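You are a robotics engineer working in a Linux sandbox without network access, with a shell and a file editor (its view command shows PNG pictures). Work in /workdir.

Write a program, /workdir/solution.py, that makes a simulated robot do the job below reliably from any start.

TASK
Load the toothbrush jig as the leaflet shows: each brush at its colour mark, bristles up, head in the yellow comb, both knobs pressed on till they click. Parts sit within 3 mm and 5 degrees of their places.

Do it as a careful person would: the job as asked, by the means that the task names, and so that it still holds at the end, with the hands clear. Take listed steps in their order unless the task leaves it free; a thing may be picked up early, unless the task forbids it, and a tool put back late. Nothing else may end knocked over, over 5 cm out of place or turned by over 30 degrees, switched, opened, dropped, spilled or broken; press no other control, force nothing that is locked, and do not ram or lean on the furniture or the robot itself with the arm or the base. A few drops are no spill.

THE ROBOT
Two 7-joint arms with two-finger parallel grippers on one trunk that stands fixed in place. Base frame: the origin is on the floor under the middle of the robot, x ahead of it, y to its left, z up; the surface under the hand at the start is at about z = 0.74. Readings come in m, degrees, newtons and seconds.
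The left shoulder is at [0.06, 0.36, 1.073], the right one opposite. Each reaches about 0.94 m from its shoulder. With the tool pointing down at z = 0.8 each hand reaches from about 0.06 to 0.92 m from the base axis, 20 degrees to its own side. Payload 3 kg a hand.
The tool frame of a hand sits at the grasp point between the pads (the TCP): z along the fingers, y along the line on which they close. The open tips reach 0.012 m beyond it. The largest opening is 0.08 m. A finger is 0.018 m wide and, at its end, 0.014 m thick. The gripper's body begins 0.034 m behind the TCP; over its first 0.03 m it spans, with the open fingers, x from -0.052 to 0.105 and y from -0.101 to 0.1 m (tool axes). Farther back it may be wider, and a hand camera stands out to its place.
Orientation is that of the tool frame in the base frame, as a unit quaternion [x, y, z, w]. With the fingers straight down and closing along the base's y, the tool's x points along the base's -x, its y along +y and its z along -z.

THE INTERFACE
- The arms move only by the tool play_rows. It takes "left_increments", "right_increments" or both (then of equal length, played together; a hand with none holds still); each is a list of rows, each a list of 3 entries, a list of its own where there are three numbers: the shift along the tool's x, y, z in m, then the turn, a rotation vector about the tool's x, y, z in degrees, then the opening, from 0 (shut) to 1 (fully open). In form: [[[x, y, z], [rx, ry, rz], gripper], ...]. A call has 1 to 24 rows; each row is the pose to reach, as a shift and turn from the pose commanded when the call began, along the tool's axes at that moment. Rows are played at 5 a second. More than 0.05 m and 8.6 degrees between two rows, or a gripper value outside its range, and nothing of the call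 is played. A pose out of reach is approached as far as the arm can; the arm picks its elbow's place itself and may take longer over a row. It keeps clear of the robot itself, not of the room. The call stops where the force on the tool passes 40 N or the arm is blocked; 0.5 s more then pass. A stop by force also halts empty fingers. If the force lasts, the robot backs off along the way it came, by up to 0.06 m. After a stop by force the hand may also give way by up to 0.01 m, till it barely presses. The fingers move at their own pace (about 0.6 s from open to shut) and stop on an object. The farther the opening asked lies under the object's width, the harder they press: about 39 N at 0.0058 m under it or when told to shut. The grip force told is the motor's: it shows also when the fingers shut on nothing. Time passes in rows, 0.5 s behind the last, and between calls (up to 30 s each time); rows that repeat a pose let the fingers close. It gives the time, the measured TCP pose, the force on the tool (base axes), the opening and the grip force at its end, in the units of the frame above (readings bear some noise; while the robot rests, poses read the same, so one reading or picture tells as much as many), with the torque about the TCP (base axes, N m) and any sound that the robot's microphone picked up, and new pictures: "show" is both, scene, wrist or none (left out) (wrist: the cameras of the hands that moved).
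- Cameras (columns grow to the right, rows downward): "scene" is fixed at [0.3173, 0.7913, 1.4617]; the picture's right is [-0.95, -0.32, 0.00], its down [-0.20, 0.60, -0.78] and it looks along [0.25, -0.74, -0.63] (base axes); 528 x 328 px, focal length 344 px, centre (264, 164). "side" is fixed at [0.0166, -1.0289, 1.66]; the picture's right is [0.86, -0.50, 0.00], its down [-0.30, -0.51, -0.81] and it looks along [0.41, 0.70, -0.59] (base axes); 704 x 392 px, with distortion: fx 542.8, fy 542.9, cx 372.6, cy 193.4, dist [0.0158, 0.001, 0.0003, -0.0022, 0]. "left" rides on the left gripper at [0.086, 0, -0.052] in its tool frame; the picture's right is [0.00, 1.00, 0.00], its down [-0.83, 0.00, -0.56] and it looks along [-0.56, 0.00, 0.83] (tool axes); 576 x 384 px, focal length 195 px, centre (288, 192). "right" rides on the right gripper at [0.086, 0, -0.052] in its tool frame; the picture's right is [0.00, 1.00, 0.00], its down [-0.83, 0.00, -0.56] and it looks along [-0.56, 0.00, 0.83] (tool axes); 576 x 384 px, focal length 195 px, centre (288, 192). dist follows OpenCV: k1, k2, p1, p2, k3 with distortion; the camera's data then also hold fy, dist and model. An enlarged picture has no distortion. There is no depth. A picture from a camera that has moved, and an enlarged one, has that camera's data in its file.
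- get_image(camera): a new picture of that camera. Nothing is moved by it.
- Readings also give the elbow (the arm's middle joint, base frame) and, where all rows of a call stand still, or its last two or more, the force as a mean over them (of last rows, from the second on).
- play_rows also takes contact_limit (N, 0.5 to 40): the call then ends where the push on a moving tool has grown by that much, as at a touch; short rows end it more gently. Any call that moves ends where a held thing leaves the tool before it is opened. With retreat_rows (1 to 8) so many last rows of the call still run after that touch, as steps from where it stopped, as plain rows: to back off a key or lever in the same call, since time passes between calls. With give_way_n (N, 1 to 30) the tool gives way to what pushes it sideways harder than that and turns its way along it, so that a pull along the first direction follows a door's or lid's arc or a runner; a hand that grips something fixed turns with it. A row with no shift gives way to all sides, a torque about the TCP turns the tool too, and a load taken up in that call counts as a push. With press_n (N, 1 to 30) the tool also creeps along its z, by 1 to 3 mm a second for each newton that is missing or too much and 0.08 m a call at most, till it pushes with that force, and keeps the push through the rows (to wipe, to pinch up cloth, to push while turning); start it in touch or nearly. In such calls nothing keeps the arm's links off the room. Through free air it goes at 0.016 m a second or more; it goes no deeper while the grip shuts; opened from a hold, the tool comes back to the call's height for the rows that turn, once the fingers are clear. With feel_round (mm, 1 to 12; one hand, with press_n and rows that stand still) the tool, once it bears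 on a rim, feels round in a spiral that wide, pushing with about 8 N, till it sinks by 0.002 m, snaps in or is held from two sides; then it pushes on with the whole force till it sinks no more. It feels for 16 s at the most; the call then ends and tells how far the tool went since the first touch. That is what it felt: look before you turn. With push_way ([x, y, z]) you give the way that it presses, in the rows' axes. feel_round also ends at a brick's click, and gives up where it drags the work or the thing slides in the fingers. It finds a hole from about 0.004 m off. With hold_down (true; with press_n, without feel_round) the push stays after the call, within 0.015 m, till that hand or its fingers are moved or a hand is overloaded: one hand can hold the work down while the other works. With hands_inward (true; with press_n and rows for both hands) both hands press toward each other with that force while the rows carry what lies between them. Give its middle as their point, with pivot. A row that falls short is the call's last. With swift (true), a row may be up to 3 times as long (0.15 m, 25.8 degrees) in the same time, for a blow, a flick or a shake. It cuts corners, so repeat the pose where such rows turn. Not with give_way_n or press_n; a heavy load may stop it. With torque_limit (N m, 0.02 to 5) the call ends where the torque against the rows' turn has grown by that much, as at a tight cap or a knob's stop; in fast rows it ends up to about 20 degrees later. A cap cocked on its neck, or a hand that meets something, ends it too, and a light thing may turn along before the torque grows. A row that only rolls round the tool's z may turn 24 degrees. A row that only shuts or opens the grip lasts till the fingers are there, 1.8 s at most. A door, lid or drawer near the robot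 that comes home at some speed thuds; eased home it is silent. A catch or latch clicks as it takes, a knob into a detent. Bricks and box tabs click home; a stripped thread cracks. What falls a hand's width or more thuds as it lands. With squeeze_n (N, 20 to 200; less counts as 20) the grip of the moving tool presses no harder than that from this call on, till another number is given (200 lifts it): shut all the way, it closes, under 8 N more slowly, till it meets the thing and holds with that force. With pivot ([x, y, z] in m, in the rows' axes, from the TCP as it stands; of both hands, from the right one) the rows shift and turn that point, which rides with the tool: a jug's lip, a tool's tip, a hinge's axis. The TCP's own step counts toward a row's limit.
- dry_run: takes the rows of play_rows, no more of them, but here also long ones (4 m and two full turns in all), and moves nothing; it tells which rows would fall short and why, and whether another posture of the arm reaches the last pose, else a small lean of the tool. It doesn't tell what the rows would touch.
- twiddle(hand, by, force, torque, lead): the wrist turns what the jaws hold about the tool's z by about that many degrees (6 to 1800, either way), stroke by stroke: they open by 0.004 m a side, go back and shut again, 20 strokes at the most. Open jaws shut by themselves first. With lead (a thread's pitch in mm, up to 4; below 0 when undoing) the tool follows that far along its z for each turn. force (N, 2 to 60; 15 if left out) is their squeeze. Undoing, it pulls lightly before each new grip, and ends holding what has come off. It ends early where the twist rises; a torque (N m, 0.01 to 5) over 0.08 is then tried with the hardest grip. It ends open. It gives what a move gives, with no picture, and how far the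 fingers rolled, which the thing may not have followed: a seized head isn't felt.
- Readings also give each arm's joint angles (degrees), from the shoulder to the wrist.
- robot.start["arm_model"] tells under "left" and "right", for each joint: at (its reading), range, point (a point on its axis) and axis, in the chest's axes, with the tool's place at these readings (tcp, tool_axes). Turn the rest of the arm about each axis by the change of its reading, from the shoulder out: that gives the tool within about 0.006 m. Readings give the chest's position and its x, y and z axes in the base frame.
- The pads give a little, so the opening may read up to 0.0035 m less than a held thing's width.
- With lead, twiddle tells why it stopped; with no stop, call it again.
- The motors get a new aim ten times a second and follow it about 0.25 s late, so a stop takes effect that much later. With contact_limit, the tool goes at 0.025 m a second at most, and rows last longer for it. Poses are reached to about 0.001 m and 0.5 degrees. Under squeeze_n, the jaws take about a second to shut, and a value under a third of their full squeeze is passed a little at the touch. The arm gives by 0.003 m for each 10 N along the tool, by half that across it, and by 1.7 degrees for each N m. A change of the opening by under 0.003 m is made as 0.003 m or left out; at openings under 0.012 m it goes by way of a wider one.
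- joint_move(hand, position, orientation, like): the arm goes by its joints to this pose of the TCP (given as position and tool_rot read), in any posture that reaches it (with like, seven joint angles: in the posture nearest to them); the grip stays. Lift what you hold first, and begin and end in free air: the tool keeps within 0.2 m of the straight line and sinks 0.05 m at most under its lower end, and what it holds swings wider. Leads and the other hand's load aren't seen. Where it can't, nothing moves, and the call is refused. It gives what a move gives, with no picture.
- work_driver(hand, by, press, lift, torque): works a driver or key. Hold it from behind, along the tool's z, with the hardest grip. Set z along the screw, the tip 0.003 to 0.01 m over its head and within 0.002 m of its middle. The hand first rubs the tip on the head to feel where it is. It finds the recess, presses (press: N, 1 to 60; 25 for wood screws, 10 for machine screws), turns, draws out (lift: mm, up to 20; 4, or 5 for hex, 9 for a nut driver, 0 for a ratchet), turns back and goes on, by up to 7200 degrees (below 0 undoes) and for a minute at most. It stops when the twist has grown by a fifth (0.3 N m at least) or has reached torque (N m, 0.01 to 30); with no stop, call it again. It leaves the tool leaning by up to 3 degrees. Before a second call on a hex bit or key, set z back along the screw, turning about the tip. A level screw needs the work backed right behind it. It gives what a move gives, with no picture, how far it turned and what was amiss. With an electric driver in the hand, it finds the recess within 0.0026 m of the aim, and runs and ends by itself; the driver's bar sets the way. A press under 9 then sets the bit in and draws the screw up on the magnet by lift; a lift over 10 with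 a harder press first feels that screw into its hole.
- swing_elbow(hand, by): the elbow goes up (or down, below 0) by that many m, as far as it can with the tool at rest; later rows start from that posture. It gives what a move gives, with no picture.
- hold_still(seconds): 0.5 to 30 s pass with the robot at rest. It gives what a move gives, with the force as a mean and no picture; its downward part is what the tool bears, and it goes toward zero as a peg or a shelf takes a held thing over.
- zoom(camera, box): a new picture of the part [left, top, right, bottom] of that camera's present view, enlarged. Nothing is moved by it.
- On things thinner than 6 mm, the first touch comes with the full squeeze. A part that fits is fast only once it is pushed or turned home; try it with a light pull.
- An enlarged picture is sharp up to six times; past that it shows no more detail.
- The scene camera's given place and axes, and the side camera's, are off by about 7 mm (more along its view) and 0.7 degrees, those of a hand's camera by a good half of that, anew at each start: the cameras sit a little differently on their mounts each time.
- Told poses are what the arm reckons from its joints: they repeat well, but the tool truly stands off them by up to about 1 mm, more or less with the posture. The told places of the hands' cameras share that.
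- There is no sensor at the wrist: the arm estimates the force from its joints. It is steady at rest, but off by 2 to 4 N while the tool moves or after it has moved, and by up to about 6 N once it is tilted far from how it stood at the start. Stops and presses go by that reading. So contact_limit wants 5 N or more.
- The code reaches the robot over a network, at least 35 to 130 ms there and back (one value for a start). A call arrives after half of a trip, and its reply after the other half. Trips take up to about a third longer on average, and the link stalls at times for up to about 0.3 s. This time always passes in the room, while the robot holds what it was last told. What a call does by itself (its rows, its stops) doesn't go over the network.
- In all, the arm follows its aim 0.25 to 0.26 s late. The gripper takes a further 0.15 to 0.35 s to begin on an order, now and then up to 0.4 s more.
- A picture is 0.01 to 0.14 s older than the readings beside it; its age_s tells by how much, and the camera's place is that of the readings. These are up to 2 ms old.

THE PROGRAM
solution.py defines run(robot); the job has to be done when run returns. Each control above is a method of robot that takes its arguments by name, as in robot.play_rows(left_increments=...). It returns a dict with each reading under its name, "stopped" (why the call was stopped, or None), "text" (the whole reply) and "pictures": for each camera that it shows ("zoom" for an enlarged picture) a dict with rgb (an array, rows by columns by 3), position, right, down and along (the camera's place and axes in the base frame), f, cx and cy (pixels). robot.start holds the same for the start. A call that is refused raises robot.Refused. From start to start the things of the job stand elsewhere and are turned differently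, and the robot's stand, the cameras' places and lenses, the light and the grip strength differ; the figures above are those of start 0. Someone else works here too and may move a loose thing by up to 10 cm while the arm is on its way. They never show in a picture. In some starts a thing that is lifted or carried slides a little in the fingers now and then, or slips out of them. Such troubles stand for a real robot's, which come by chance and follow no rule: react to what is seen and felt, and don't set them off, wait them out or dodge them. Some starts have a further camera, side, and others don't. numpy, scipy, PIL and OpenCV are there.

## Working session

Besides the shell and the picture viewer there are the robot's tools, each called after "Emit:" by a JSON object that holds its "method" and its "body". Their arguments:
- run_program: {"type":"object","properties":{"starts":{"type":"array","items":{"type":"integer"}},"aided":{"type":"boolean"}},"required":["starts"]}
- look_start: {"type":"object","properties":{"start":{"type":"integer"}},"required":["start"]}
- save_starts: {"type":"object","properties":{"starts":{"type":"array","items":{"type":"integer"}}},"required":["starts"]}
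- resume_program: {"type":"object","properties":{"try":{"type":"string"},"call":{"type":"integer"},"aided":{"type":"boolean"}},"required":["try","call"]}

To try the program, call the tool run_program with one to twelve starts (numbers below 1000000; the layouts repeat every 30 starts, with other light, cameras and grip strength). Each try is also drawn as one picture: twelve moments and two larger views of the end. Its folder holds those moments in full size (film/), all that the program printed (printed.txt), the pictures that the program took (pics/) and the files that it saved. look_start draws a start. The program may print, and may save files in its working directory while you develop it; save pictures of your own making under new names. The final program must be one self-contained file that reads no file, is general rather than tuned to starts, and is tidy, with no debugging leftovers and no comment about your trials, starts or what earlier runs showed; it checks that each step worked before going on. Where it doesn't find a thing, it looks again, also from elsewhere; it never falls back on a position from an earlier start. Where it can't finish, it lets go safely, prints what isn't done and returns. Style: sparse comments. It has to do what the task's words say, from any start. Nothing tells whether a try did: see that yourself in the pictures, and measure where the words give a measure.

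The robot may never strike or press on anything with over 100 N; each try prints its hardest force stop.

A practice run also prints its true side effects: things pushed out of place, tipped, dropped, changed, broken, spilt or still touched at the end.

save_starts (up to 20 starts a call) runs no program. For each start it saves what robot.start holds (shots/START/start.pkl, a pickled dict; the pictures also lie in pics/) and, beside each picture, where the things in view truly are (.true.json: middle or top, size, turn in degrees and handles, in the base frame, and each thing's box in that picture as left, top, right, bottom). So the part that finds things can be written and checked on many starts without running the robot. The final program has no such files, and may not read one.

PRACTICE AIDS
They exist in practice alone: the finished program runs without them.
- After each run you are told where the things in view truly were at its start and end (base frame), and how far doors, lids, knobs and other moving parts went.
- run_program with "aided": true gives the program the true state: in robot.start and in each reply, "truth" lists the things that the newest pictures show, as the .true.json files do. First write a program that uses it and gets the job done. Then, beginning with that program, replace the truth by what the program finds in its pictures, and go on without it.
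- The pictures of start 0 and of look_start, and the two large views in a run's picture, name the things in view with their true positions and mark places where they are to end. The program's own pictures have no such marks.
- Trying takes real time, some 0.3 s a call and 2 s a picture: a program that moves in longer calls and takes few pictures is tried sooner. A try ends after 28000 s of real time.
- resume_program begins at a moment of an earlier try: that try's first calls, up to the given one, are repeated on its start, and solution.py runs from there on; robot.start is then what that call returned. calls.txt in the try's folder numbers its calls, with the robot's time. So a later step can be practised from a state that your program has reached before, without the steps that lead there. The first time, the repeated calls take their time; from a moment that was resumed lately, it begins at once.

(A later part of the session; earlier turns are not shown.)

```bash
cd /workdir/dev; cat p6_job.py
```

```text
# ---------------------------------------------------------------- the job

HOVER = 55 * MM
SPREAD = 3.1 * MM  # the least by which the fingers open
TABLE_GUESS = 0.74


def in_place(seat, T):
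    off = inv(seat) @ T
    return (np.abs(off[:3, 3]) < np.array((2.1, 2.1, 3.5)) * MM).all() and (np.abs(angles(off)) < 2).all()


class Cell:
    """The two hands and what they know of the table."""

    def __init__(self, robot):
        self.hands = left, right = Hand(robot, "left"), Hand(robot, "right")
        left.other, right.other = right, left
        self.jig, self.marks, self.fixed, self.parts = None, [], [], []
        self.doubts = []  # places where something unseen was felt
        self.duds = []  # places that were looked at in vain
        self.snags = collections.deque(maxlen=3)  # tool poses at which a grasp has failed
        self.unsure = []  # seated brushes that may have been knocked

    @property
    def table(self):
        return self.jig[2, 3] - PLATE

    def seated(self, *sorts):
        return [part for part in self.parts if part.seat is not None and part.kind.sort in sorts]

    def loose(self, kind):
        return [part for part in self.parts if part.seat is None and part.kind.upright is kind]

    def propped(self, part):
        level_on_table = abs(part.T[2, 3] - self.table) < 2 * MM and abs(angles(part.T)[1]) < 1
        return not (level_on_table and part.kind in part.kind.upright.stances)

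    def fallen(self, part):
        return part.kind is not part.kind.upright or self.propped(part)

    def things(self, *without):
        return [(part.T, part.kind.solid) for part in self.parts if part not in without]

    def room(self, *without):
        brushes = [part for part in self.seated("brush") if part not in without]
        return Room(self.table, self.fixed + self.doubts + self.things(*without, *brushes)
                    + [(part.T, SEATED_BRUSH) for part in brushes], self.snags)

    def rooms(self, part):
        """What is in the way of taking a part, and of seating it: the fingers fit between the brushes."""
        return self.room(part), self.room(part, *self.seated("brush"))

    def cover(self, *without):
        return Boxes([(self.jig, WALLS + POSTS)] + self.things(*without))

    # Moving about

    def park(self, hand):
        goal = tool_pose(0.62, 0.61 * hand.side, hand.shoulder[2] - 0.12)
        if norm((hand.tool - goal)[:3, 3]) > 0.02:
            rise = hand.within_reach(raised(hand.tool, np.clip(goal[2, 3] - 0.05 - hand.tool[2, 3], 0, 0.12)))
            self.carry(hand, rise, goal)
            hand.unwind()

    def make_way(self, hand):
        """Parks the other hand, and this one too if its shoulder has wound itself up."""
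        self.park(hand.other)
        if abs(hand.joints[0]) > 90:
            self.park(hand)

    def carry(self, hand, *goals, **options):
        arrived = hand.move(*goals, **options)
        hand.check_grip()
        if not arrived:
            raise Trouble(f"the {hand.name} hand was stopped on its way")

    def travel(self, hand, goal, gap=None):
        """Goes to a pose over whatever lies between, with the other hand out of the way."""
        self.make_way(hand)
        room, load = self.room(hand.part), hand.part and (hand.part.kind.boxes, inv(hand.hold))
        width = round(max(hand.gap, gap or 0), 3)
        ends = min(12 * MM, *(room.spare(T, width, load) - 0.5 * MM for T in (hand.tool, goal)))
        for height in self.table + np.array((0, 70, 85, 100, 120, 150, 200)) * MM:
            way = [raised(T, max(0.0, height - T[2, 3])) for T in (hand.tool, goal)]
            if all(room.spare(T, width, load) > ends for T in hand.path(way, 0.012)[len(hand.path(way[:1], 0.012)):]):
                break
        self.carry(hand, *way, goal, gap=gap)
        hand.unwind()

    # Looking

    def find_jig(self):
        hand = self.hands[0]
        self.make_way(hand)
        for x, y in ((0.58, 0.08), (0.62, -0.05), (0.6, 0.25), (0.48, 0.05)):
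            self.carry(hand, tool_pose(x, y, TABLE_GUESS + 0.26), gap=OPEN)
            view = hand.look()
            jig = spot_jig([view], TABLE_GUESS + PLATE)
            if jig is not None:
                sockets = [("not light", SOCKETS)]
                self.jig, agreement = fit([("light", PLATE_RIM)] + sockets, jig, [view], FLAT, None, (8, 4, 2))
                self.marks = read_marks([view], fit(sockets, self.jig, [view], SHIFTS, None, (4, 2))[0])
                note("jig", show(self.jig), agreement, self.marks)
                if agreement > 0.4:
                    return
        raise Lost("the jig was not found")

    def study(self, hand):
        """Calibrates a hand's camera on the jig."""
        s, (x, y, z), views = hand.side, self.jig[:3, 3], []
        self.make_way(hand)
        for extra in (0.0, 0.03):
            for T, ends in ((tool_pose(x - 0.01, y + 0.05 * s, z + 0.15), (1, -1)),
                            (tool_pose(x - 0.05, y + 0.05 * s, z + 0.13, 60 * s), (s,)),
                            (tool_pose(x - 0.08, y + 0.10 * s, z + 0.12, 0, -25), (s,)),
                            (tool_pose(x - 0.05, y + 0.14 * s, z + 0.14, -45 * s, 20), (s,)),
                            (tool_pose(x + 0.05, y + 0.13 * s, z + 0.14, -90 * s), (s, -s))):
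                self.carry(hand, hand.within_reach(raised(T, extra)), gap=OPEN)
                views += [hand.look(apply(self.jig, block((-125, 70), (60 * e, 185 * e), (0,)))) for e in ends]
            hand.jig, agreement = calibrate(hand, views, self.jig, jig_outline(self.marks))
            note(hand.name, show(hand.jig), agreement, show(hand.mount))
            if agreement > 0.7:
                hand.doubt = 1.5 * MM
                return views
        raise Lost(f"the {hand.name} camera could not be calibrated")

    def overview(self, hand, shift=0.0):
        """Views of a hand's side of the table."""
        s, (x, y, z), views = hand.side, self.jig[:3, 3] + (shift, shift * hand.side, shift), []
        self.make_way(hand)
        for T in (tool_pose(x + 0.05, y + 0.13 * s, z + 0.14, -90 * s), tool_pose(x + 0.06, y + 0.28 * s, z + 0.25),
                  tool_pose(x - 0.11, y + 0.32 * s, z + 0.25), tool_pose(x - 0.24, y + 0.2 * s, z + 0.25, 0, 14)):
            T = hand.within_reach(T)
            self.carry(hand, hand.within_reach(raised(hand.tool, max(0.0, z + 0.13 - hand.tool[2, 3]))), T, gap=OPEN)
            views.append(hand.look())
        return views

    def missing(self, kind):
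        return sum(wanted is kind for wanted, _ in self.steps()) - sum(part.kind.upright is kind for part in self.parts)

    def failures(self, line):
        return sum(norm((line - dud)[:2, 3]) < 0.03 for dud in self.duds)

    def take_stock(self, views, before):
        """Finds the loose parts; one that has moved since before may have tumbled, and gets a closer look."""
        self.parts = [part for part in self.parts if part.seat is not None]
        area = (0.6, self.jig[1, 3]), (0.44, 0.72)
        top, kinds = TopView(views, *area, self.cover()), (*COMBS.values(), BAR, *BRUSHES.values(), KNOB)
        for kind in filter(self.missing, kinds):
            self.parts += [Part(kind, T) for T in
                           detect(top, kind, self.missing(kind), self.table, [(self.jig, JIG_SOLID)] + self.things())]
        for part in [part for part in self.parts if before and part.seat is None]:
            if not any(old.kind is part.kind and norm((old.T - part.T)[:3, 3]) < 4 * MM for old in before):
                self.parts.remove(part)
                if not self.examine(part.kind, part.line) and not self.failures(part.line):
                    self.parts.append(part)
        for kind in filter(self.missing, kinds):
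            lines = [old.line for old in before if old.kind.upright is kind and old.seat is None
                     and self.fallen(old) and old.T[2, 3] < self.table + 42 * MM]
            lines += rummage(kind, self.single_out(kind, views), *area, self.table)
            for i in np.argsort([i + 4 * self.failures(line) for i, line in enumerate(lines)])[:3]:
                if self.missing(kind) and not self.examine(kind, lines[i]):
                    self.duds.append(lines[i])
        return not any(map(self.missing, kinds))

    def survey(self, views=None):
        before, self.doubts = self.parts, []
        views = views or [view for hand in self.hands for view in self.overview(hand)]
        if not self.take_stock(views, before):
            more = [view for hand in self.hands[::-1] for view in self.overview(hand, 0.06)]
            self.take_stock(more + views, self.parts)

    def single_out(self, kind, views):
        alike = (kind.colour, "blue") if kind.colour == "white" else (kind.colour,)
        known = [(part.T, part.kind.solid) for part in self.parts if part.kind.colour in alike]
        for view in views:
            view.single_out(kind.colour, known + self.fixed[1:] + [(self.jig, WALLS + [mark(y, -1) for y in SLOTS])])
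        return views

    def nearer_hand(self, T):
        left, right = self.hands
        return right if T[1, 3] < self.jig[1, 3] / 2 else left

    def look_from(self, hand, tool, points=None):
        tool = hand.within_reach(tool)
        while self.room().spare(tool, OPEN) < 10 * MM:
            tool = hand.within_reach(pose(-0.01, 0, 0.01) @ tool)
        self.travel(hand, tool, OPEN)
        return hand.look(points)

    def examine(self, kind, line, looks=2):
        """Looks from all round at what lies along a line, and notes it if it is a part of this kind."""
        hand, reach = self.nearer_hand(line), kind.half / MM + 25
        points = apply(line, block((-reach, reach), (-30, 30), (-20, 30)))
        height = self.table + 0.1 + 0.4 * kind.half
        tools = [tool_pose(*line[:2, 3], height, angles(line)[0] + yaw) for yaw in (0, 90, 180, 270)]
        tools = sorted((T for T in tools if hand.spare_turn(T) > 16), key=lambda T: hand.split(T)[3])
        views = [self.look_from(hand, T, points) for T in tools]
        line = trace(kind, line, self.single_out(kind, views))
        note("trace", show(line))
        stance, T, agreement = recognise(kind, line, views, hand.jig[2, 3] - PLATE, self.cover())
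        if 0.3 < agreement < 0.56 and looks > 1:
            return self.examine(kind, Part(stance, T).line, looks - 1)
        known = [part for part in self.parts if part.kind.upright is kind]
        if agreement < 0.56 or any(norm((part.T - T)[:3, 3]) < 10 * MM for part in known):
            return False
        if kind is KNOB:
            stance, T = self.find_bore(hand, stance, T)
        note("examine", kind.name, show(stance.stance)[3:], agreement, show(T))
        self.parts.append(Part(stance, T, examined=True))
        return True

    def find_bore(self, hand, stance, T):
        """Looks at one end of a knob from close by; gives the way in which it lies, and its pose."""
        yaw = 0
        if stance is LYING_KNOB:
            T = min(T, T @ pose(yaw=180), key=lambda S: abs(wrap(angles(S)[0] - hand.bearing(S) + 45 * hand.side)))
            yaw = angles(T)[0]
        points = apply(T, block((-20, 20), (-20, 20), (0, 20)))
        view = self.look_from(hand, tool_pose(*T[:2, 3], T[2, 3] + 0.07, yaw), points)
        T, _ = fit(stance.outline, T, [view], ROUND, None, (3, 1.5))
        if stance is LYING_KNOB and not hollow(T @ stance.stance, view):
            return stance, T @ pose(yaw=180)
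        if stance is KNOB and hollow(raised(T, KNOB.top), view):
            return UPTURNED_KNOB, T
        return stance, T

    def seek(self, part):
        """Looks for a part round the place where it is expected."""
        self.parts.remove(part)
        kind, (x, y) = part.kind.upright, part.T[:2, 3]
        view = self.look_from(self.nearer_hand(part.T), tool_pose(x - 0.03, y, self.table + 0.22))
        lines = rummage(kind, self.single_out(kind, [view]), (x, y), (kind.half + 0.1,) * 2, self.table)
        if not any(self.examine(kind, line) for line in lines[:2]):
            raise Trouble(f"the {kind.name} is not where it should be")

    def prepare(self):
        self.find_jig()
        close, views = [], []
        for hand in self.hands:
            close += self.study(hand)
            self.marks = read_marks(close, hand.jig)
            note(self.marks)
            views += self.overview(hand)
        self.jig = self.hands[0].jig.copy()
        self.jig[:3, 3] = np.mean([hand.jig[:3, 3] for hand in self.hands], 0)
        self.fixed = [(self.jig, JIG_SOLID)]
        leaflet = spot_leaflet(views, self.jig)
        if leaflet is None:
            leaflet = spot_leaflet(views + self.overview(self.hands[1], 0.06), self.jig)
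        if leaflet is not None:
            self.fixed.append((leaflet @ LEAFLET_LEAN, LEAFLET))
        with contextlib.suppress(Trouble):
            self.survey(views)

    def sight(self, hand, part, tool, gap):
        """Goes over a loose part and measures it from close by; the bar is also seen from over a hole."""
        views, over = [], raised(tool, HOVER)
        if part.kind is BAR:
            way = part.T[:3, 0] * np.sign(part.T[:3, 0] @ tool[:3, 0])
            for T in (pose(*way * shift) @ over for shift in (0.11, 0.08, -0.13, -0.09)):
                if not views and self.room().approach(hand, T, gap) >= 0:
                    self.travel(hand, T, gap)
                    views.append(hand.look(apply(part.T, BAR.corners)))
        self.travel(hand, over, gap)
        views.append(hand.look(apply(part.T, part.kind.corners)))
        if not self.propped(part):
            part.T[2, 3] = hand.jig[2, 3] - PLATE
        freedom = ROUND if part.kind.sort == "knob" else FLAT
        T, agreement = fit(part.kind.outline, part.T, views, freedom, self.cover(part), (10, 5, 2.5, 1.2))
        note("sight", part.kind.name, round(agreement, 2), show(T), show(inv(part.T) @ T))
        if agreement < (0.45 if part.examined else 0.6):
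            self.parts.remove(part)
            self.duds.append(part.line)
            raise Trouble(f"the {part.kind.name} is not where it was")
        part.T = T

    def gauge(self, hand, least=0.0, helper=None):
        """Measures how the part sits in the hand, as far as the cameras can tell; gives the hand's view."""
        kind, T = hand.part.kind, hand.tool @ inv(hand.hold)
        views = [hand.look()]
        if helper:
            views.append(helper.look())
            views[1].own += views[0].own
        if kind.sort != "knob":
            S, agreement = fit_held(kind, T, views)
            note("gauge", kind.name, round(agreement, 2), show(inv(T) @ S))
            if agreement < least:
                raise Trouble(f"the {kind.name} sits badly in the fingers")
            if agreement > 0.4:
                T, hand.hold = S, inv(S) @ hand.tool
        views[0].own.append((T, kind.solid))
        return views[0]

    def aim(self, hand, local, height, offset=None):
        """Measures the jig and the held part from this posture; gives the part's seat."""
< truncated lines 298-346 >
...     raise Trouble(f"the {part.kind.name} does not lie as it was put")

    # Handling

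    def pick(self, hand, part, grasp):
        self.sight(hand, part, part.T @ grasp.approach, grasp.gap + 0.02)
        self.take(hand, part, grasp.approach, grasp.hold, grasp.gap)

    def take(self, hand, part, approach, hold, gap):
        goal = part.T @ approach
        self.carry(hand, raised(goal, part.kind.top + 4 * MM), gap=gap)
        blocked = hand.touch(goal, 7) and hand.tool[2, 3] > goal[2, 3] + 2.5 * MM
        if not blocked:
            hand.grip(0.0)
        if blocked or not 0.4 * part.kind.width < hand.gap < part.kind.width + 5 * MM:
            self.snags.append(goal)
            raise Trouble(f"the fingers {'met something beside' if blocked else 'missed'} the {part.kind.name}")
        x, _, z = apply(inv(goal), hand.tool[:3, 3])
        hand.part, hand.hold = part, hold @ pose(x, 0, z)
        self.carry(hand, raised(hand.tool, 0.04), stride=0.015)

    def lower(self, hand, T, height):
        """Lowers the held part from this height until it touches; gives how far it stays above T."""
        self.carry(hand, raised(T @ hand.hold, height), stride=0.015)
        hand.touch(raised(T @ hand.hold, -1.5 * MM))
        return hand.height(T)

    def wiggle(self, hand, seat, along, across):
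        """Feels for the seat along a small rectangle, with a light push."""
        loop = [(1, -1), (1, -1 / 3), (1, 1 / 3), (1, 1), (-1, 1), (-1, 1 / 3), (-1, -1 / 3), (-1, -1)]
        hand.press(4, [seat[:3, :3] @ (x * along * MM, y * across * MM, 0) for x, y in loop * 2 + [(0, 0)] * 3])
        return hand.height(seat)

    def release(self, hand, T, spread=10 * MM):
        hand.part.T, hand.part = T, None
        hand.grip(hand.gap + spread)
        self.carry(hand, raised(hand.tool, 0.04), stride=0.012)
        self.carry(hand, raised(hand.tool, HOVER - 0.04), gap=0.045)

    def put_down(self, hand, T):
        self.gauge(hand)
        self.travel(hand, raised(T @ hand.hold, 0.04))
        self.gauge(hand)
        if self.lower(hand, T, 14 * MM) > (7 + 4 * len(self.doubts)) * MM:
            self.doubts.append((T, hand.part.kind.solid))
            raise Trouble(f"something lies under the {hand.part.kind.name}")
        self.release(hand, T)

    def drag(self, hand, part, tool, shift):
        local = inv(part.T) @ tool
        self.sight(hand, part, tool, 0.04)
        tool = part.T @ local
        self.carry(hand, raised(tool, 8 * MM), gap=0.0)
        hand.touch(raised(tool, -4 * MM))
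        hand.press(5, [(0, 0, 0)] * 3 + list(np.linspace((0, 0, 0), shift, int(norm(shift) / (6 * MM)) + 2)))
        self.carry(hand, raised(hand.tool, HOVER), gap=0.05)
        part.T = pose(*shift * 0.9) @ part.T
        self.seek(part)

    def hand_over(self, part, giver, first, give, taker, second):
        """One hand takes the part across its sides from the other, and lays it down."""
        righted = part.kind.righted
        across = part.kind.stance @ inv(righted.stance) @ second.hold
        self.pick(giver, part, first)
        self.carry(giver, giver.within_reach(raised(giver.tool, give[2, 3] - giver.tool[2, 3])), give)
        self.carry(taker, give @ inv(giver.hold) @ across @ pose(z=-0.1), gap=0.06)
        self.gauge(giver, 0.4, taker)
        take = giver.tool @ inv(giver.hold) @ across
        self.carry(taker, take @ pose(z=-0.08), gap=righted.width + 0.022)
        self.carry(taker, take @ pose(z=-0.035), stride=0.02)
        if not taker.touch(take, 8):
            taker.grip(0.0)
        if not 0.4 * righted.width < taker.gap < righted.width + 8 * MM:
            taker.move(take, gap=0.04)
            taker.move(take @ pose(z=-0.12))
            raise Trouble(f"the {taker.name} hand did not get the {righted.name}")
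        giver.grip(giver.gap + 0.02)
        giver.part, taker.part, taker.hold, part.kind = None, part, second.hold, righted
        self.carry(giver, giver.tool @ pose(z=-0.12), stride=0.02)
        self.lay_aside(taker)
        self.seek(part)

    def lay_aside(self, hand):
        part, seat = hand.part, self.jig @ self.open_steps()[0][1]
        part.T = hand.tool @ inv(hand.hold)
        stop = plan_stop(self.hands, *self.rooms(part), part, seat, hand, hand.hold)
        if stop is None:
            raise Lost(f"there is no room to lay the {part.kind.name} down")
        self.put_down(hand, stop)

    def tilt(self, part, hand, grasp, hold, stop):
        """Sets a knob down so far tipped over that it settles on its next face."""
        self.pick(hand, part, grasp)
        hand.hold = hold
        self.put_down(hand, stop)
        self.seek(part)

    def insert(self, hand, local):
        """Lowers the held part into its seat and lets go; tells whether it went in."""
        kind, back = hand.part.kind, (hand.jig @ local @ hand.hold)[:3, 0]
        if kind is KNOB:
            seat = self.aim(hand, local, 24 * MM, (0, 0, 0.04))
            if self.lower(hand, seat, 18 * MM) > 7 * MM:
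                hand.press(8, feel_round=4)
            home = hand.height(seat) < 7 * MM
        elif kind is BAR:
            seat = self.aim(hand, local, 36 * MM, back * 0.11 + (0, 0, 0.025))
            home = self.lower(hand, seat, 29 * MM) < 5 * MM
            for along in (0.7, 2, 3.2):
                home = home or self.wiggle(hand, seat, along, 2) < 5 * MM
        elif kind.sort == "comb":
            seat = self.aim(hand, local, 16 * MM, back * 0.09 + hand.jig[:3, :3] @ (-0.8 * local[0, 3], 0, 0.052))
            height = self.lower(hand, seat, 11 * MM)
            for size in (1.3, 1.8, 2.5):
                if height > 1.2 * MM:
                    height = self.wiggle(hand, seat, size, 1.5 * size)
            home = height < 2.2 * MM
        else:
            seat = self.aim(hand, local, 22 * MM)
            home = self.lower(hand, seat, 13 * MM) < 2.5 * MM
        if home:
            if kind.sort in ("brush", "bar"):
                hand.ease()
            self.release(hand, seat, SPREAD if kind.sort == "brush" else 8 * MM)
        else:
            self.carry(hand, raised(hand.tool, 0.025), stride=0.012)
        return home

    def click(self, hand, knob, clicks):
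        """Presses a knob on with the shut fingertips."""
        yaw = hand.split(hand.tool)[3]
        top = tool_pose(*apply(knob.T, (0, 0, KNOB.top + 12 * MM)), yaw)
        self.carry(hand, raised(top, 0.03), gap=0.0)
        self.carry(hand, raised(top, 7 * MM), stride=0.012)
        hand.touch(raised(top, -2 * MM))
        for force in (18, 25, 30):
            if hand.clicks == clicks:
                hand.press(force)
        self.carry(hand, raised(top, 0.02), stride=0.01)
        self.carry(hand, raised(top, 0.04), gap=0.045)
        if hand.clicks == clicks:
            raise Trouble("the knob did not click")

    def fit_in(self, hand, part, local):
        """Seats the held part, and takes it up again while it lies askew."""
        clicks = hand.clicks
        for again in range(3):
            if again:
                self.take_back(part)
            if not (self.insert(hand, local) or self.insert(hand, local)):
                raise Trouble(f"the {part.kind.name} did not go in")
            part.placer, part.hold = hand, hand.hold
            if part.kind is KNOB:
                self.click(hand, part, clicks)
            self.suspect_neighbours(part)
            if part.kind is KNOB or (self.check_ends if part.kind.sort == "comb" else self.check)(part):
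                part.seat, self.duds = local, []
                self.snags.clear()
                return
        raise Trouble(f"the {part.kind.name} stays askew in its seat")

    def take_back(self, part):
        hand, hold, gap = part.placer, part.hold, part.kind.width + 4 * MM
        if part.kind.sort == "brush":
            grasp, _, _ = plan_neck(hand, self.rooms(part)[1], part.kind, part.T, 0)
            hold, gap = grasp.hold, grasp.gap
        self.travel(hand, raised(part.T @ hold, 0.04), gap)
        self.take(hand, part, hold, hold, gap)

    def roll_back(self, part, T, roll):
        """Turns a brush at T in its seat, and comes back to look at it."""
        hand, yaw, turn = part.placer, 0 if part.hold[0, 0] < 0 else 180, np.clip(1.4 * roll, -16, 16)
        grasp, first, last = plan_neck(hand, self.rooms(part)[1], part.kind, T, yaw, turn)
        note("roll", part.kind.name, round(float(roll), 1), show(inv(T) @ first @ DOWN), show(inv(T) @ last @ DOWN))
        self.suspect_neighbours(part)
        self.carry(hand, first @ pose(z=-0.05), first @ pose(z=-0.02), gap=grasp.gap)
        hand.touch(first, 7)
        if hand.is_at(first, 2):
            hand.grip(0.0)
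            self.carry(hand, raised(last, 0.3 * MM))
            hand.grip(hand.gap + SPREAD)
        self.carry(hand, hand.tool @ pose(z=-0.045), stride=0.012)
        self.carry(hand, raised(part.T @ part.hold, HOVER), gap=0.045)

    def suspect_neighbours(self, part):
        self.unsure += [other for other in self.seated("brush")
                        if other not in self.unsure and norm((other.T - part.T)[:3, 3]) < 40 * MM]

    def inspect(self):
        """Looks at each seated brush again, and sets right those that have been knocked."""
        self.unsure = sorted(self.seated("brush"), key=lambda part: part.placer.name)
        for _ in range(30):
            if not self.unsure:
                return
            part = self.unsure.pop(0)
            local = part.seat
            self.travel(part.placer, raised(part.T @ part.hold, HOVER), 0.045)
            if not self.check(part):
                self.take_back(part)
                self.fit_in(part.placer, part, local)
        raise Trouble("the brushes do not stay in their seats")

    def advance(self, kind, seat):
        """Seats a part of this kind, or rights one, or brings one to where it can be taken."""
        parts = self.loose(kind)
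        parts.sort(key=lambda part: norm((part.T - seat)[:3, 3]) if kind is KNOB else -part.T[1, 3])
        if not parts:
            raise Trouble(f"no {kind.name} is in sight")
        fallen = [part for part in parts if self.fallen(part)]
        for part in fallen:
            plan = not self.propped(part) and plan_righting(self.hands, *self.rooms(part), part, seat)
            if plan:
                note("tilt" if kind is KNOB else "handover", kind.name)
                (self.tilt if kind is KNOB else self.hand_over)(part, *plan)
                return
        for part in [] if fallen else parts:
            plan = plan_direct(self.hands, *self.rooms(part), part, seat)
            if plan:
                _, hand, grasp, target = plan
                note("direct", part.kind.name, hand.name, grasp.along, grasp.pitch, grasp.roll, grasp.gap)
                self.pick(hand, part, grasp)
                self.fit_in(hand, part, inv(self.jig) @ target)
                return
        for part in fallen or parts:
            plan = plan_relay(self.hands, *self.rooms(part), part, seat)
            if plan:
                hand, grasp, stop = plan
                note("relay", part.kind.name, hand.name, grasp.along, grasp.pitch, grasp.roll, grasp.skew, grasp.gap, show(stop))
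                self.pick(hand, part, grasp)
                self.put_down(hand, stop)
                if fallen or grasp.skew:
                    self.seek(part)
                return
        for part in fallen or parts:
            plan = plan_drag(self.hands, self.room(part), part)
            if plan:
                hand, tool, shift = plan
                note("drag", part.kind.name, hand.name, show(tool), shift)
                self.drag(hand, part, tool, shift)
                return
        self.snags.clear()
        raise Trouble(f"no {kind.name} is within reach")

    def free(self, hand):
        """Lays down what a hand holds, or takes the empty hand off the work."""
        if hand.part:
            hand.move(raised(hand.tool, 0.04), stride=0.015)
            hand.check_grip()
            self.lay_aside(hand)
        elif hand.tool[2, 3] < TABLE_GUESS + 0.1:
            hand.grip(hand.gap + 4 * MM)
            hand.move(raised(hand.tool, HOVER), stride=0.015)

    def clear(self):
        for hand in sorted(self.hands, key=lambda hand: hand.part is not None):
            self.free(hand)

    def steps(self):
        yield from ((COMBS[colour], pose(COMB_X[colour] * MM, yaw=90)) for colour in COMBS)
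        yield from ((BRUSHES[colour], pose(0, y * MM, COMB_FLOOR * MM)) for colour, y in zip(self.marks, SLOTS))
        yield BAR, pose(POST_X * MM, 0, SHOULDER * MM, 90)
        yield from ((KNOB, pose(POST_X * MM, y * MM, SHOULDER * MM + BAR.top)) for y in (POST_Y, -POST_Y))

    def open_steps(self):
        seats = [part.seat[:3, 3] for part in self.parts if part.seat is not None]
        return [(kind, local) for kind, local in self.steps() if all(norm(seat - local[:3, 3]) > MM for seat in seats)]

    def work(self):
        troubles, surveyed, inspected, tries = 0, 0, None, collections.Counter()
        while steps := self.open_steps():
            tries[len(steps)] += 1 + (surveyed < troubles)
            TAG[0] = steps[0][0].name
            if tries[len(steps)] > 24:
                raise Lost(f"the {steps[0][0].name} could not be seated")
            try:
                if surveyed < troubles:
                    self.clear()
                    self.survey()
                    surveyed = troubles
                fallen = [(kind, local) for kind, local in steps if any(map(self.fallen, self.loose(kind)))]
                kind, local = (fallen or steps)[0]
                if not fallen and kind is not KNOB and inspected != (troubles, kind is BAR):
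                    self.inspect()
                    inspected = troubles, kind is BAR
                self.advance(kind, self.jig @ local)
            except Trouble as trouble:
                print(f"Looking again: {trouble}.")
                troubles += 1

    def leave(self):
        """Sets down whatever a hand still holds and parks both."""
        for hand in self.hands:
            with contextlib.suppress(Trouble, Lost, hand.robot.Refused):
                self.free(hand)
            with contextlib.suppress(Trouble, hand.robot.Refused):
                if hand.part:
                    hand.touch(raised(hand.tool, self.table - hand.tool[2, 3]))
                    self.release(hand, hand.tool @ inv(hand.hold))
                self.park(hand)


def run(robot):
    cell = Cell(robot)
    try:
        cell.prepare()
        EXTRA.update({h.name: (h.jig, h.mount) for h in cell.hands})
        cell.work()
        print("The jig is loaded.")
    except Exception as reason:
        left = ", ".join(kind.name for kind, _ in cell.open_steps()) if cell.parts else "all parts"
        print(f"Giving up: {reason}. Not loaded: {left}.")
    cell.leave()
```

```bash
cd /workdir/dev; cat p2_shapes.py; cat p5_plan.py
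```

```text
# ---------------------------------------------------------------- shapes
# Sizes are given in mm, as are the places on the jig.
# An outline is a list of (shade, convex pieces); the shade is what sets it off in a picture.

PLATE = 10 * MM
SLOTS = [29 * (4.5 - i) for i in range(10)]
MARK_X, POST_X, POST_Y = -110.5, 5.5, 166
COMB_X = {"yellow": 48.5, "blue": -48.5}
COMB_FLOOR, SOCKET_TOP, SHOULDER, PIN_TOP = 16, 7.6, 29, 52.5


def socket(x, side):
    return [block((x - 12.4, x + 12.4), (156.7 * side, 161.8 * side), (0, SOCKET_TOP))] + [
        block((x + 7.6 * s, x + 12.4 * s), (140.2 * side, 156.7 * side), (0, SOCKET_TOP)) for s in (1, -1)]


def mark(y, inset=0):
    return block((MARK_X - 6.9 + inset, MARK_X + 6.9 - inset), (y - 10.4 + inset, y + 10.4 - inset), (0,))


SOCKETS = [piece for x in COMB_X.values() for side in (1, -1) for piece in socket(x, side)]
WALLS = [block(x, (-150, 150), (0, 28)) for x in ((-102.5, -95.5), (96, 103))]
POSTS = [block((POST_X - r, POST_X + r), (y - r, y + r), (0, top))
         for y in (POST_Y, -POST_Y) for r, top in ((8, SHOULDER), (3, PIN_TOP))]
BASE = [block((-120, 105), (-179, 179), (-10, 0)), block((-12, 12), (-200, 200), (-10, -4))]
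JIG_SOLID = BASE + WALLS + POSTS + SOCKETS
PLATE_RIM = [block(x, y, (0,)) for x in spans(-120, 105, 4) for y in spans(-179, 179, 6)]


def comb_outline(colour, slot, halo):
    """A bright colour spreads beyond its edges by the halo."""
    sides = [-156] + [y + s * slot / 2 for y in SLOTS[::-1] for s in (-1, 1)] + [156]
    teeth, across = list(zip(sides[::2], sides[1::2])), (-7 - halo, 7 + halo)
    body = [block(x, across, (0, COMB_FLOOR + halo)) for x in spans(-156, 156, 12)]
    body += [np.vstack([block((a - halo / 2, b + halo / 2), across, (COMB_FLOOR, 22 + halo)),
                        block((a + 1.6 - halo / 2, b - 1.6 + halo / 2), across, (26 + halo,))]) for a, b in teeth]
    return [(colour, body), ("lit " + colour, [block((a + 1.6, b - 1.6), (-7, 7), (26,)) for a, b in teeth])]


def brush_pieces():
    """The brush from tail to head; a section is its place, half width, bottom and top."""
    sections = [(-94.4, 2.5, 1.6, 8.3), (-91.5, 4.7, 1.4, 9.3), (-87.2, 5.1, 5.2, 9.6), (-82, 5.8, 0, 10.5),
                (-70, 6.7, -0.5, 11.6), (-50, 7.2, -0.4, 11.8), (-25, 6.8, -0.4, 12), (-5, 6, -0.4, 11.4),
                (12, 6.5, -0.4, 11.5), (27, 4.7, 1.1, 10.3), (42, 3.6, 2, 7.7), (55, 3.1, 1.8, 6.6), (64, 4.7, 1, 7.5),
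                (76, 6.8, 0.6, 6.2), (87, 5.9, 1.4, 6.4), (92, 3.7, 2.4, 6), (94.1, 1.3, 2.9, 4.4)]
    cos, sin = (1.035 * f(np.radians(np.arange(15, 360, 30))) for f in (np.cos, np.sin))
    rings = [np.column_stack([np.full(12, x), half * cos, (high + low + (high - low) * sin) / 2])
             for x, half, low, high in sections]
    return [np.vstack(pair) * MM for pair in zip(rings, rings[1:])]


BRUSH_CAP, BRUSH_BODY = np.vstack(brush_pieces()[:2]), brush_pieces()[2:]
BRUSH_PADS = [disc(-8.2, 0, 11.2, 9.3, 3.9), disc(15.9, 0, 11.1, 10.8, 5.8)]
BRISTLES = np.vstack([disc(77.9, 0, z, 13.2, 5.3, 12) for z in (5, 17.8)])


def rolled(roll):
    """A turn of a brush about its middle line."""
    return pose(z=5.7 * MM, roll=roll) @ pose(z=-5.7 * MM)


class Kind:
    """A sort of part, lying in one way. The pads grip it up to its flank; turns leave it looking the same."""

    def __init__(self, sort, colour, outline, solid, width, flank, turns):
        self.sort, self.colour, self.name = sort, colour, f"{colour} {sort}"
        self.outline, self.solid, self.turns = outline, solid, turns
        self.width, self.flank = width * MM, flank * MM
        self.boxes, self.corners = Boxes([(pose(), solid)]), np.vstack(solid)
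        self.half, _, self.top = self.corners.max(0)
        self.back = solid[0][:, 2].max()
        self.upright, self.stance, self.stances, self.righted = self, pose(), [self], None

    def turned(self, turn):
        S = turn @ pose(z=-self.back / 2)
        S = raised(S, -apply(S, self.corners)[:, 2].min())
        outline = [(shade, [apply(S, p) for p in pieces if np.ptp(p[:, 2])]) for shade, pieces in self.outline]
        solid = [apply(S, piece) for piece in self.solid]
        _, width, height = np.ptp(solid[0], axis=0) / MM
        kind = Kind(self.sort, self.colour, outline, solid, width, 0.5 * height + 3, (0,))
        kind.upright, kind.stance = self.upright, S @ self.stance
        return kind

    def tumble(self, turn, righted):
        """Adds a way to lie after a fall; a quarter turn leads from it to the righted one."""
        self.stances.append(self.turned(turn))
        self.stances[-1].righted = righted
        return self.stances[-1]


def brush_kind(colour):
    outline = [(colour, BRUSH_BODY + [BRISTLES]), ("not " + colour, BRUSH_PADS)]
    if colour == "white":
        outline = [("light", BRUSH_BODY[:10]), ("blue", BRUSH_PADS + [BRUSH_CAP, BRISTLES])]
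    solid = [block((-94, 30), (-7, 7), (0, 11)), block((30, 62), (-4.5, 4.5), (0, 9)),
             block((62, 94), (-6.5, 6.5), (0, 18))]
    kind = Kind("brush", colour, outline, solid, 13, 8, (0,))
    sides = [kind.tumble(pose(roll=roll), kind) for roll in (90, -90)]
    kind.tumble(pose(pitch=-2.5, roll=180), sides[0])
    return kind


def comb_kind(colour, slot, halo):
    solid = [block((-156, 156), (-7, 7), (0, 26))]
    kind = Kind("comb", colour, comb_outline(colour, slot, halo), solid, 14, 24, (0, 180))
    kind.tumble(pose(roll=180), kind.tumble(pose(roll=90), kind))
    return kind


BRUSHES = {colour: brush_kind(colour) for colour in ("green", "pink", "orange", "white")}
SEATED_BRUSH = [block((-94, 8), (-5, 5), (0, 11)), block((8, 62), (-4, 4), (0, 11)),
                block((62, 94), (-6.5, 6.5), (0, 14))]  # it yields a little
NECK = (26, 19)
COMBS = {"blue": comb_kind("blue", 15.9, 0.1), "yellow": comb_kind("yellow", 8.7, 0.65)}
BAR = Kind("bar", "red", [("red", [block(x, (-9, 9), (0, 10)) for x in spans(-178, 178, 12)]),
                          ("not lit red", [disc(x, 0, 10, 3.6) for x in (POST_Y, -POST_Y)])],
           [block((-178, 178), (-9, 9), (0, 10))], 18, 10, (0, 180))
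BAR.tumble(pose(roll=90), BAR)
KNOB = Kind("knob", "brass",
            [("brass", [np.vstack([disc(0, 0, z, r, n=24) for z, r in ((0, 9), (16.5, 9), (18, 7.7))])])],
            [block((-9, 9), (-9, 9), (0, 18))], 18, 16, range(0, 360, 30))
LYING_KNOB = KNOB.tumble(pose(pitch=90), KNOB)
UPTURNED_KNOB = KNOB.tumble(pose(pitch=180), LYING_KNOB)
AROUND_KNOB = [disc(22 * np.cos(a), 22 * np.sin(a), 0, 4) for a in np.arange(12) * np.pi / 6]
LEAFLET_LEAN = pose(pitch=30)
LEAFLET = [block((0, 30), (-212, 212), (-10, 310))]
LEAFLET_FACE = [apply(LEAFLET_LEAN, block((0,), y, z)) for y in spans(-210, 210, 6) for z in spans(0, 240, 4)]


def finger_pieces(gap):
    """Both fingers in the tool frame."""
    h = gap / MM / 2
    steps = (((-9, 9), 0, 14.5, (-5, 12)), ((-10, 10), 7, 20, (-13, -5)), ((-10.5, 10.5), 10, 26, (-34, -13)))
    return [block(x, (s * (h + a), s * (h + b)), z) for s in (1, -1) for x, a, b, z in steps]


PALM = [block((-24, 24), (-102, 102), (-60, -34))]
BODY = [(pose(), PALM + [block((-32, 32), (-103, 103), (-125, -60)), block((-53, -24), (-19, 19), (-82, -41)),
                         block((-90, 90), (-90, 90), (-230, -125))]),
        (pose(94 * MM, 0, -65 * MM, pitch=-34), [block((-15, 15), (-15, 15), (-15, 15))])]
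HAND_BODY = Boxes(BODY)
WHOLE_HAND = Boxes(BODY + [(pose(), finger_pieces(0.03))])


# ---------------------------------------------------------------- planning

@functools.lru_cache(None)
def fingers(gap):
    return Boxes([(pose(), finger_pieces(gap))])


class Part:
    """A part at the pose T. Once seated, it keeps its seat on the jig and how it was put there."""

    def __init__(self, kind, T, examined=False):
        self.kind, self.T, self.examined = kind, T, examined
        self.seat, self.placer, self.hold = None, None, None

    @property
    def line(self):
        """The pose of its middle line."""
        return self.T @ pose(z=self.kind.back / 2)


class Grasp:
    """The tool's pose on a part. Roll and skew gain reach; the part squares up to the pads as they shut."""

    def __init__(self, kind, along, yaw, pitch, roll, lift, slack, skew=0):
        turn = pose(roll=roll) @ pose(pitch=pitch) @ tool_pose(0, 0, 0, yaw)
        self.gap = round(kind.width + (2 * slack + 0.25 * abs(roll) + 0.57 * abs(skew)) * MM, 4)
        low = apply(turn, finger_pieces(self.gap)[0]).min(0)[2], apply(turn, finger_pieces(self.gap)[3]).min(0)[2]
        x, y, _ = apply(turn, (0, 0, 7 * MM))
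        self.approach = pose(along * MM, yaw=skew) @ pose(-x, -y, lift * MM - min(low)) @ turn
        self.bite = kind.flank - max(apply(self.approach, block((-9, 9), (s * self.gap / MM / 2,), (12,)))[:, 2].min()
                                     for s in (1, -1))
        self.hold = pose(along * MM - x, 0, self.approach[2, 3]) @ pose(roll=-roll) @ turn
        self.along, self.yaw, self.pitch, self.roll, self.skew = along, yaw, pitch, roll, skew
        self.off = abs(along + 8 if kind.sort == "brush" else along)
        self.cost = (self.off / 40 + abs(pitch) / 20 + abs(roll) / 6 + abs(skew) / 8
                     + (lift - 1.5) / 10 + (6 - slack) / 6)


def neck_grasp(kind, along, yaw, pitch=0):
    """Where a brush is slim, the open fingers fit between its neighbours in the jig."""
    grasp = Grasp(kind, along, yaw, pitch, 0, 1.6, 0.75)
    grasp.cost = 2.4 - along / 40
    return grasp


@functools.lru_cache(None)
def grasps(kind):
    """All grasps on a kind, plain ones first. The choices are for along, yaw, pitch, roll and lift."""
    pitches, rolls = (0, 8, -8, 16, -16, 24, -24, 32, -32), (0, 5, -5, 9, -9)
    if kind is KNOB:
        choices = ((0,), range(0, 360, 15), (0, 12, -12, 24, -24), (0,), (2.5, 11.5))
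    elif kind.sort == "knob":
        choices = ((0,), range(0, 360, 180 if kind is LYING_KNOB else 30), range(-42, 43, 6), (0,), (1.5,))
    elif kind is BAR:
        choices = ((0, 12, -12, 25, -25), (0, 180), pitches, rolls[:3], (1.6,))
    elif kind.sort == "comb":
        places = [29 * tooth for tooth in range(-5, 6)] + ([132, -132] if kind is kind.upright else [])
        choices = (places, (0, 180), pitches[:5], rolls + (14, -14, 20, -20), (2.5, 11.5))
    elif kind.sort == "bar":
        choices = ((0, 25, -25, 50, -50, 75, -75), (0, 180), pitches, rolls, (1.6, 6))
    else:
        choices = ((-75, -60, -45, -30, -22, -15, -8, 0, 8, 16, 26, 40, 52), (0, 180), pitches, rolls, (1.6,))
    found = [Grasp(kind, *choice) for choice in itertools.product(*choices, (6, 3))]
    if kind.sort == "brush":
        found += [neck_grasp(kind, along, yaw) for along in NECK for yaw in (0, 180) if kind is kind.upright]
        found += [Grasp(kind, along, yaw, pitch, 0, 1.6, 6, skew) for along, yaw, pitch, skew in itertools.product(
            (-60, -35, -8, 16), (0, 180), (24, -24, 32, -32, 38, -38), (20, -20, 32, -32, 45, -45, 56, -56))]
    return sorted((grasp for grasp in found if grasp.bite > 2.5 * MM), key=lambda grasp: grasp.cost)


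class Room:
    """What stands in the way of a hand."""

    def __init__(self, table, placed, snags):
        self.table, self.boxes, self.snags = table, Boxes(placed), snags
        self.top = Boxes([(pose(0.7, 0, table), [block((-600, 600), (-1200, 1200), (-50, 0))])])

    def spare(self, tool, gap, load=None):
        """How much clearance is left beyond what is needed; a load is boxes and their pose in the hand."""
        spare = min(self.boxes.clearance(HAND_BODY, tool) - 3 * MM, self.top.clearance(HAND_BODY, tool) - 6 * MM,
                    self.boxes.clearance(fingers(gap), tool) - 1 * MM)
        return spare if load is None else min(spare, self.boxes.clearance(load[0], tool @ load[1]))

    def approach(self, hand, tool, gap):
        """The clearance on the way down to a pose; below zero where the hand cannot get there."""
        snagged = any(norm((tool - T)[:2, 3]) < 12 * MM and abs(tool[:3, 1] @ T[:3, 1]) > 0.9
                      and tool[2, 3] < T[2, 3] + 5 * MM for T in self.snags)
        if snagged or not hand.reaches(tool):
            return -1.0
        spare = self.spare(tool, gap)
        return spare if spare < 0 else min(spare, *(self.spare(raised(tool, h * MM), gap) for h in (12, 30, 55)))


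def tightness(spare):
    return max(0.0, 1 - spare / (4 * MM))


def effort(hand, *tools):
    """Prefers short turns of the wrist and an arm that is not stretched."""
    yaws = [hand.split(T)[3] for T in (hand.tool, *tools)]
    return (np.abs(np.diff(yaws)).sum() / 900
            + sum(max(0.0, 0.3 - 6 * hand.spare_reach(T)) + max(0.0, 0.4 - hand.spare_turn(T) / 100) for T in tools))


def options(hands, room, kind, T, limit=np.inf):
    """Yields the hands and grasps that can take a part at T, with their costs, plain grasps first."""
    for grasp, hand in itertools.product(grasps(kind), hands):
        if grasp.cost > limit:
            return
        spare = room.approach(hand, T @ grasp.approach, grasp.gap)
        squared = T @ grasp.approach @ inv(grasp.hold)
        if spare >= 0 and (not grasp.skew or room.boxes.clearance(kind.boxes, squared) > 0):
            yield grasp.cost + tightness(spare), hand, grasp


def fit_for_seat(kind, grasp):
    """Whether a part held like this can be put into the jig, with the camera near enough to its middle."""
    if kind.sort == "brush" and grasp.yaw == 180 and grasp.along > 8:
        return False
    off, pitch = (25, 16) if kind is BAR else (29, 8) if kind.sort == "comb" else (40, 32)
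    return grasp.off <= off and abs(grasp.pitch) <= pitch and abs(grasp.roll) <= 5 and not grasp.skew


def plan_direct(hands, room, seat_room, part, seat):
    """The cheapest (cost, hand, grasp, target) that takes the part to its seat in one go, or None."""
    kind, best = part.kind, None
    for cost, hand, grasp in options(hands, room, kind, part.T, 4):
        if best and grasp.cost > best[0]:
            break
        if not fit_for_seat(kind, grasp):
            continue
        for target in (seat @ pose(yaw=turn) for turn in kind.turns):
            spare = seat_room.approach(hand, target @ grasp.hold, kind.width + 3 * MM)
            total = cost + tightness(spare) / 2 + effort(hand, part.T @ grasp.approach, target @ grasp.hold)
            if spare >= 0 and (best is None or total < best[0]):
                best = total, hand, grasp, target
    return best


def plan_stop(hands, room, seat_room, part, seat, hand, hold):
    """A free place on the table for a held part, from where it can be taken to its seat, or None."""
    kind = part.kind
    gives = [(other, grasp) for grasp, other, turn in itertools.product(grasps(kind)[:24], hands, kind.turns)
             if fit_for_seat(kind, grasp) and not grasp.roll
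             and seat_room.approach(other, seat @ pose(yaw=turn) @ grasp.hold, kind.width + 3 * MM) >= 0]
    stops = [pose(x, seat[1, 3] + y, room.table, yaw) for x in np.arange(0.38, 0.8, 0.04)
             for y in np.arange(-0.44, 0.45, 0.04) for yaw in range(0, 360, 30)]
    stops.sort(key=lambda T: norm((T - part.T)[:3, 3]) + 1.2 * norm((T - seat)[:3, 3]) + norm((T - part.T)[:3, 0]) / 20)
    for stop in stops:
        if (hand.spare_reach(stop @ hold) > 0.02 and room.boxes.clearance(part.kind.boxes, stop, 0.04) > 0.03
                and room.approach(hand, stop @ hold, kind.width + 12 * MM) > 3 * MM
                and any(h.spare_reach(stop @ g.hold) > 0.02 and room.approach(h, stop @ g.hold, g.gap) > 3 * MM
                        for h, g in gives[:8])
                and (not kind.righted or plan_righting(hands, room, seat_room, Part(kind, stop), seat))):
            return stop
    return None


def plan_relay(hands, room, seat_room, part, seat):
    """The (hand, grasp, stop) that takes the part to a better place on the table, or None."""
    takes = sorted(itertools.islice(options(hands, room, part.kind, part.T), 30), key=lambda option: option[0])
    for _, hand, grasp in takes[:10]:
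        stop = plan_stop(hands, room, seat_room, part, seat, hand, grasp.hold)
        if stop is not None:
            return hand, grasp, stop
    return None


def plan_handover(hands, room, part):
    """The (giver, grasp, its pose in the air, taker, grasp) that roll a long part by a quarter turn, or None."""
    righted = part.kind.righted
    quarter = part.kind.stance @ inv(righted.stance)
    seconds = [g for g in grasps(righted) if not g.roll and not g.skew and g.gap > righted.width + 10 * MM]
    best = None
    for cost, giver, first in itertools.islice(options(hands, room, part.kind, part.T), 200):
        taker = giver.other
        for yaw in (0, 180):
            give = pose(0.6, 0, room.table + 0.16, yaw, 0, -angles(quarter)[2] / 2) @ first.hold
            if first.skew or give[1, 2] * giver.side > 0 or not giver.reaches(give):
                continue
            for second in seconds:
                if best and cost + second.cost > best[0]:
                    break
                between = inv(first.hold) @ quarter @ second.hold
                if taker.reaches(give @ between) and all(
                        WHOLE_HAND.clearance(WHOLE_HAND, pose(z=a) @ between @ pose(z=-b), 0.04) > 0.025
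                        for a, b in ((0, 0), (0, 0.04), (0.04, 0))):
                    best = cost + second.cost, giver, first, give, taker, second
    return best and best[1:]


def plan_tilt(hands, room, seat_room, part, seat):
    """The (hand, grasp, new hold, stop) that tip a knob towards upright, far enough to settle so, or None."""
    middle, axis = pose(z=KNOB.top / 2), part.kind.stance[:3, 2]
    takes = list(options(hands, room, part.kind, part.T))
    for size, (_, hand, grasp), way in itertools.product((72, 66, 60), takes, (1, -1)):
        turn = twist(np.r_[0, 0, 0, grasp.hold[:3, 1] * np.radians(size * way)])
        hold = middle @ turn @ inv(middle) @ grasp.hold
        rights = turn[2, :3] @ axis - axis[2] > 0.4
        if rights and room.top.clearance(HAND_BODY, pose(0.6, 0, room.table) @ hold) > 7 * MM:
            stop = plan_stop(hands, room, seat_room, Part(KNOB, part.T), seat, hand, hold)
            if stop is not None:
                return hand, grasp, hold, stop
    return None


def plan_righting(hands, room, seat_room, part, seat):
    if part.kind.sort == "knob":
        return plan_tilt(hands, room, seat_room, part, seat)
    return plan_handover(hands, room, part)


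def plan_neck(hand, room, kind, T, yaw, turn=0.0):
    """The (grasp, first pose, last pose) that take a brush in the jig by its neck and roll it back."""
    for lean, along, pitch in itertools.product((0, 3, -3, 6, -6) if turn else (0,), NECK, (0, -12, 12, -24, 24)):
        grasp = neck_grasp(kind, along, yaw, pitch)
        tools = [T @ rolled(np.clip(lean + turn * s, -9, 9)) @ grasp.hold for s in (0.5, -0.5)]
        if all(room.approach(hand, tool, grasp.gap) >= 0 for tool in tools):
            return grasp, *tools
    raise Trouble(f"the {kind.name} cannot be reached in its seat")


def fingertips(hand, room, part):
    """Yields the poses in which the shut fingertips can be laid on a part, with their costs."""
    kind, tips = part.kind, np.vstack(finger_pieces(0.0))
    for along in {"brush": (-75, -50, -25, 0, 20), "knob": (0,)}.get(kind.sort, (0, 45, -45, 90, -90, 130, -130)):
        point = apply(part.T, (along * MM, 0, kind.back))
        bearing = np.degrees(np.arctan2(*(point - hand.shoulder)[1::-1]))
        leans = [(bearing, pitch) for pitch in (0, 12, 24, 32, 38)] + [(angles(part.T)[0] + yaw, 0) for yaw in (0, 90)]
        for (yaw, pitch), flip in itertools.product(leans, (180, 0)):
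            turn = pose(yaw=yaw, pitch=-pitch) @ tool_pose(0, 0, 0, flip)
            low = apply(turn, tips)
            tool = pose(*point - low[low[:, 2] < low[:, 2].min() + 1e-4].mean(0)) @ turn
            if hand.spare_reach(tool) > 3 * MM and room.approach(hand, tool, 0.0) >= 0:
                yield (abs(along) + pitch) / 4000, tool


def plan_drag(hands, room, part):
    """The (hand, tool pose, shift) that draws a part nearer by the fingertips laid on it, or None."""
    kind, shifts, choices = part.kind, [], []
    least = min(0.024, room.boxes.clearance(kind.boxes, part.T, 0.03) - MM)
    for way in (pose(yaw=angles(part.T)[0] + heading)[:3, 0] for heading in range(0, 360, 15)):
        if kind is kind.upright and kind.sort in ("brush", "comb") and abs(way @ part.T[:3, 0]) < 0.95:
            continue  # it would tip over
        for length in np.arange(0.015, 0.11, 0.015):
            free = room.boxes.clearance(kind.boxes, pose(*way * length) @ part.T, 0.03)
            if free < least:
                break
            shifts.append((way * length, free))
    for hand in hands:
        for (cost, tool), (shift, free) in itertools.product(fingertips(hand, room, part), shifts):
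            choices.append((cost + norm((part.T[:3, 3] + shift - hand.shoulder)[:2]) - free / 2, hand, tool, shift))
    for _, hand, tool, shift in sorted(choices, key=lambda choice: choice[0]):
        sunk = raised(tool, -np.clip(part.T[2, 3] - room.table - MM, 0, 3 * MM))
        if all(room.approach(hand, pose(*shift * share) @ sunk, 0.0) >= 0 for share in (1, 0.75, 0.5, 0.25)):
            return hand, tool, shift
    return None
```

```bash
cd /workdir/runs; grep -h "leaflet" 05*/printed.txt 04*/printed.txt | head -120; ls | tail -30
```

```text
051_start103
051_start63
051_start89
052_start120
052_start121
052_start122
052_start123
052_start124
052_start125
052_start126
052_start127
052_start128
052_start129
052_start130
052_start131
053_start124
054_start124
055_start124
056_start121
056_start130
056_start132
056_start133
056_start134
056_start135
056_start136
056_start137
056_start138
056_start139
056_start140
056_start141
```

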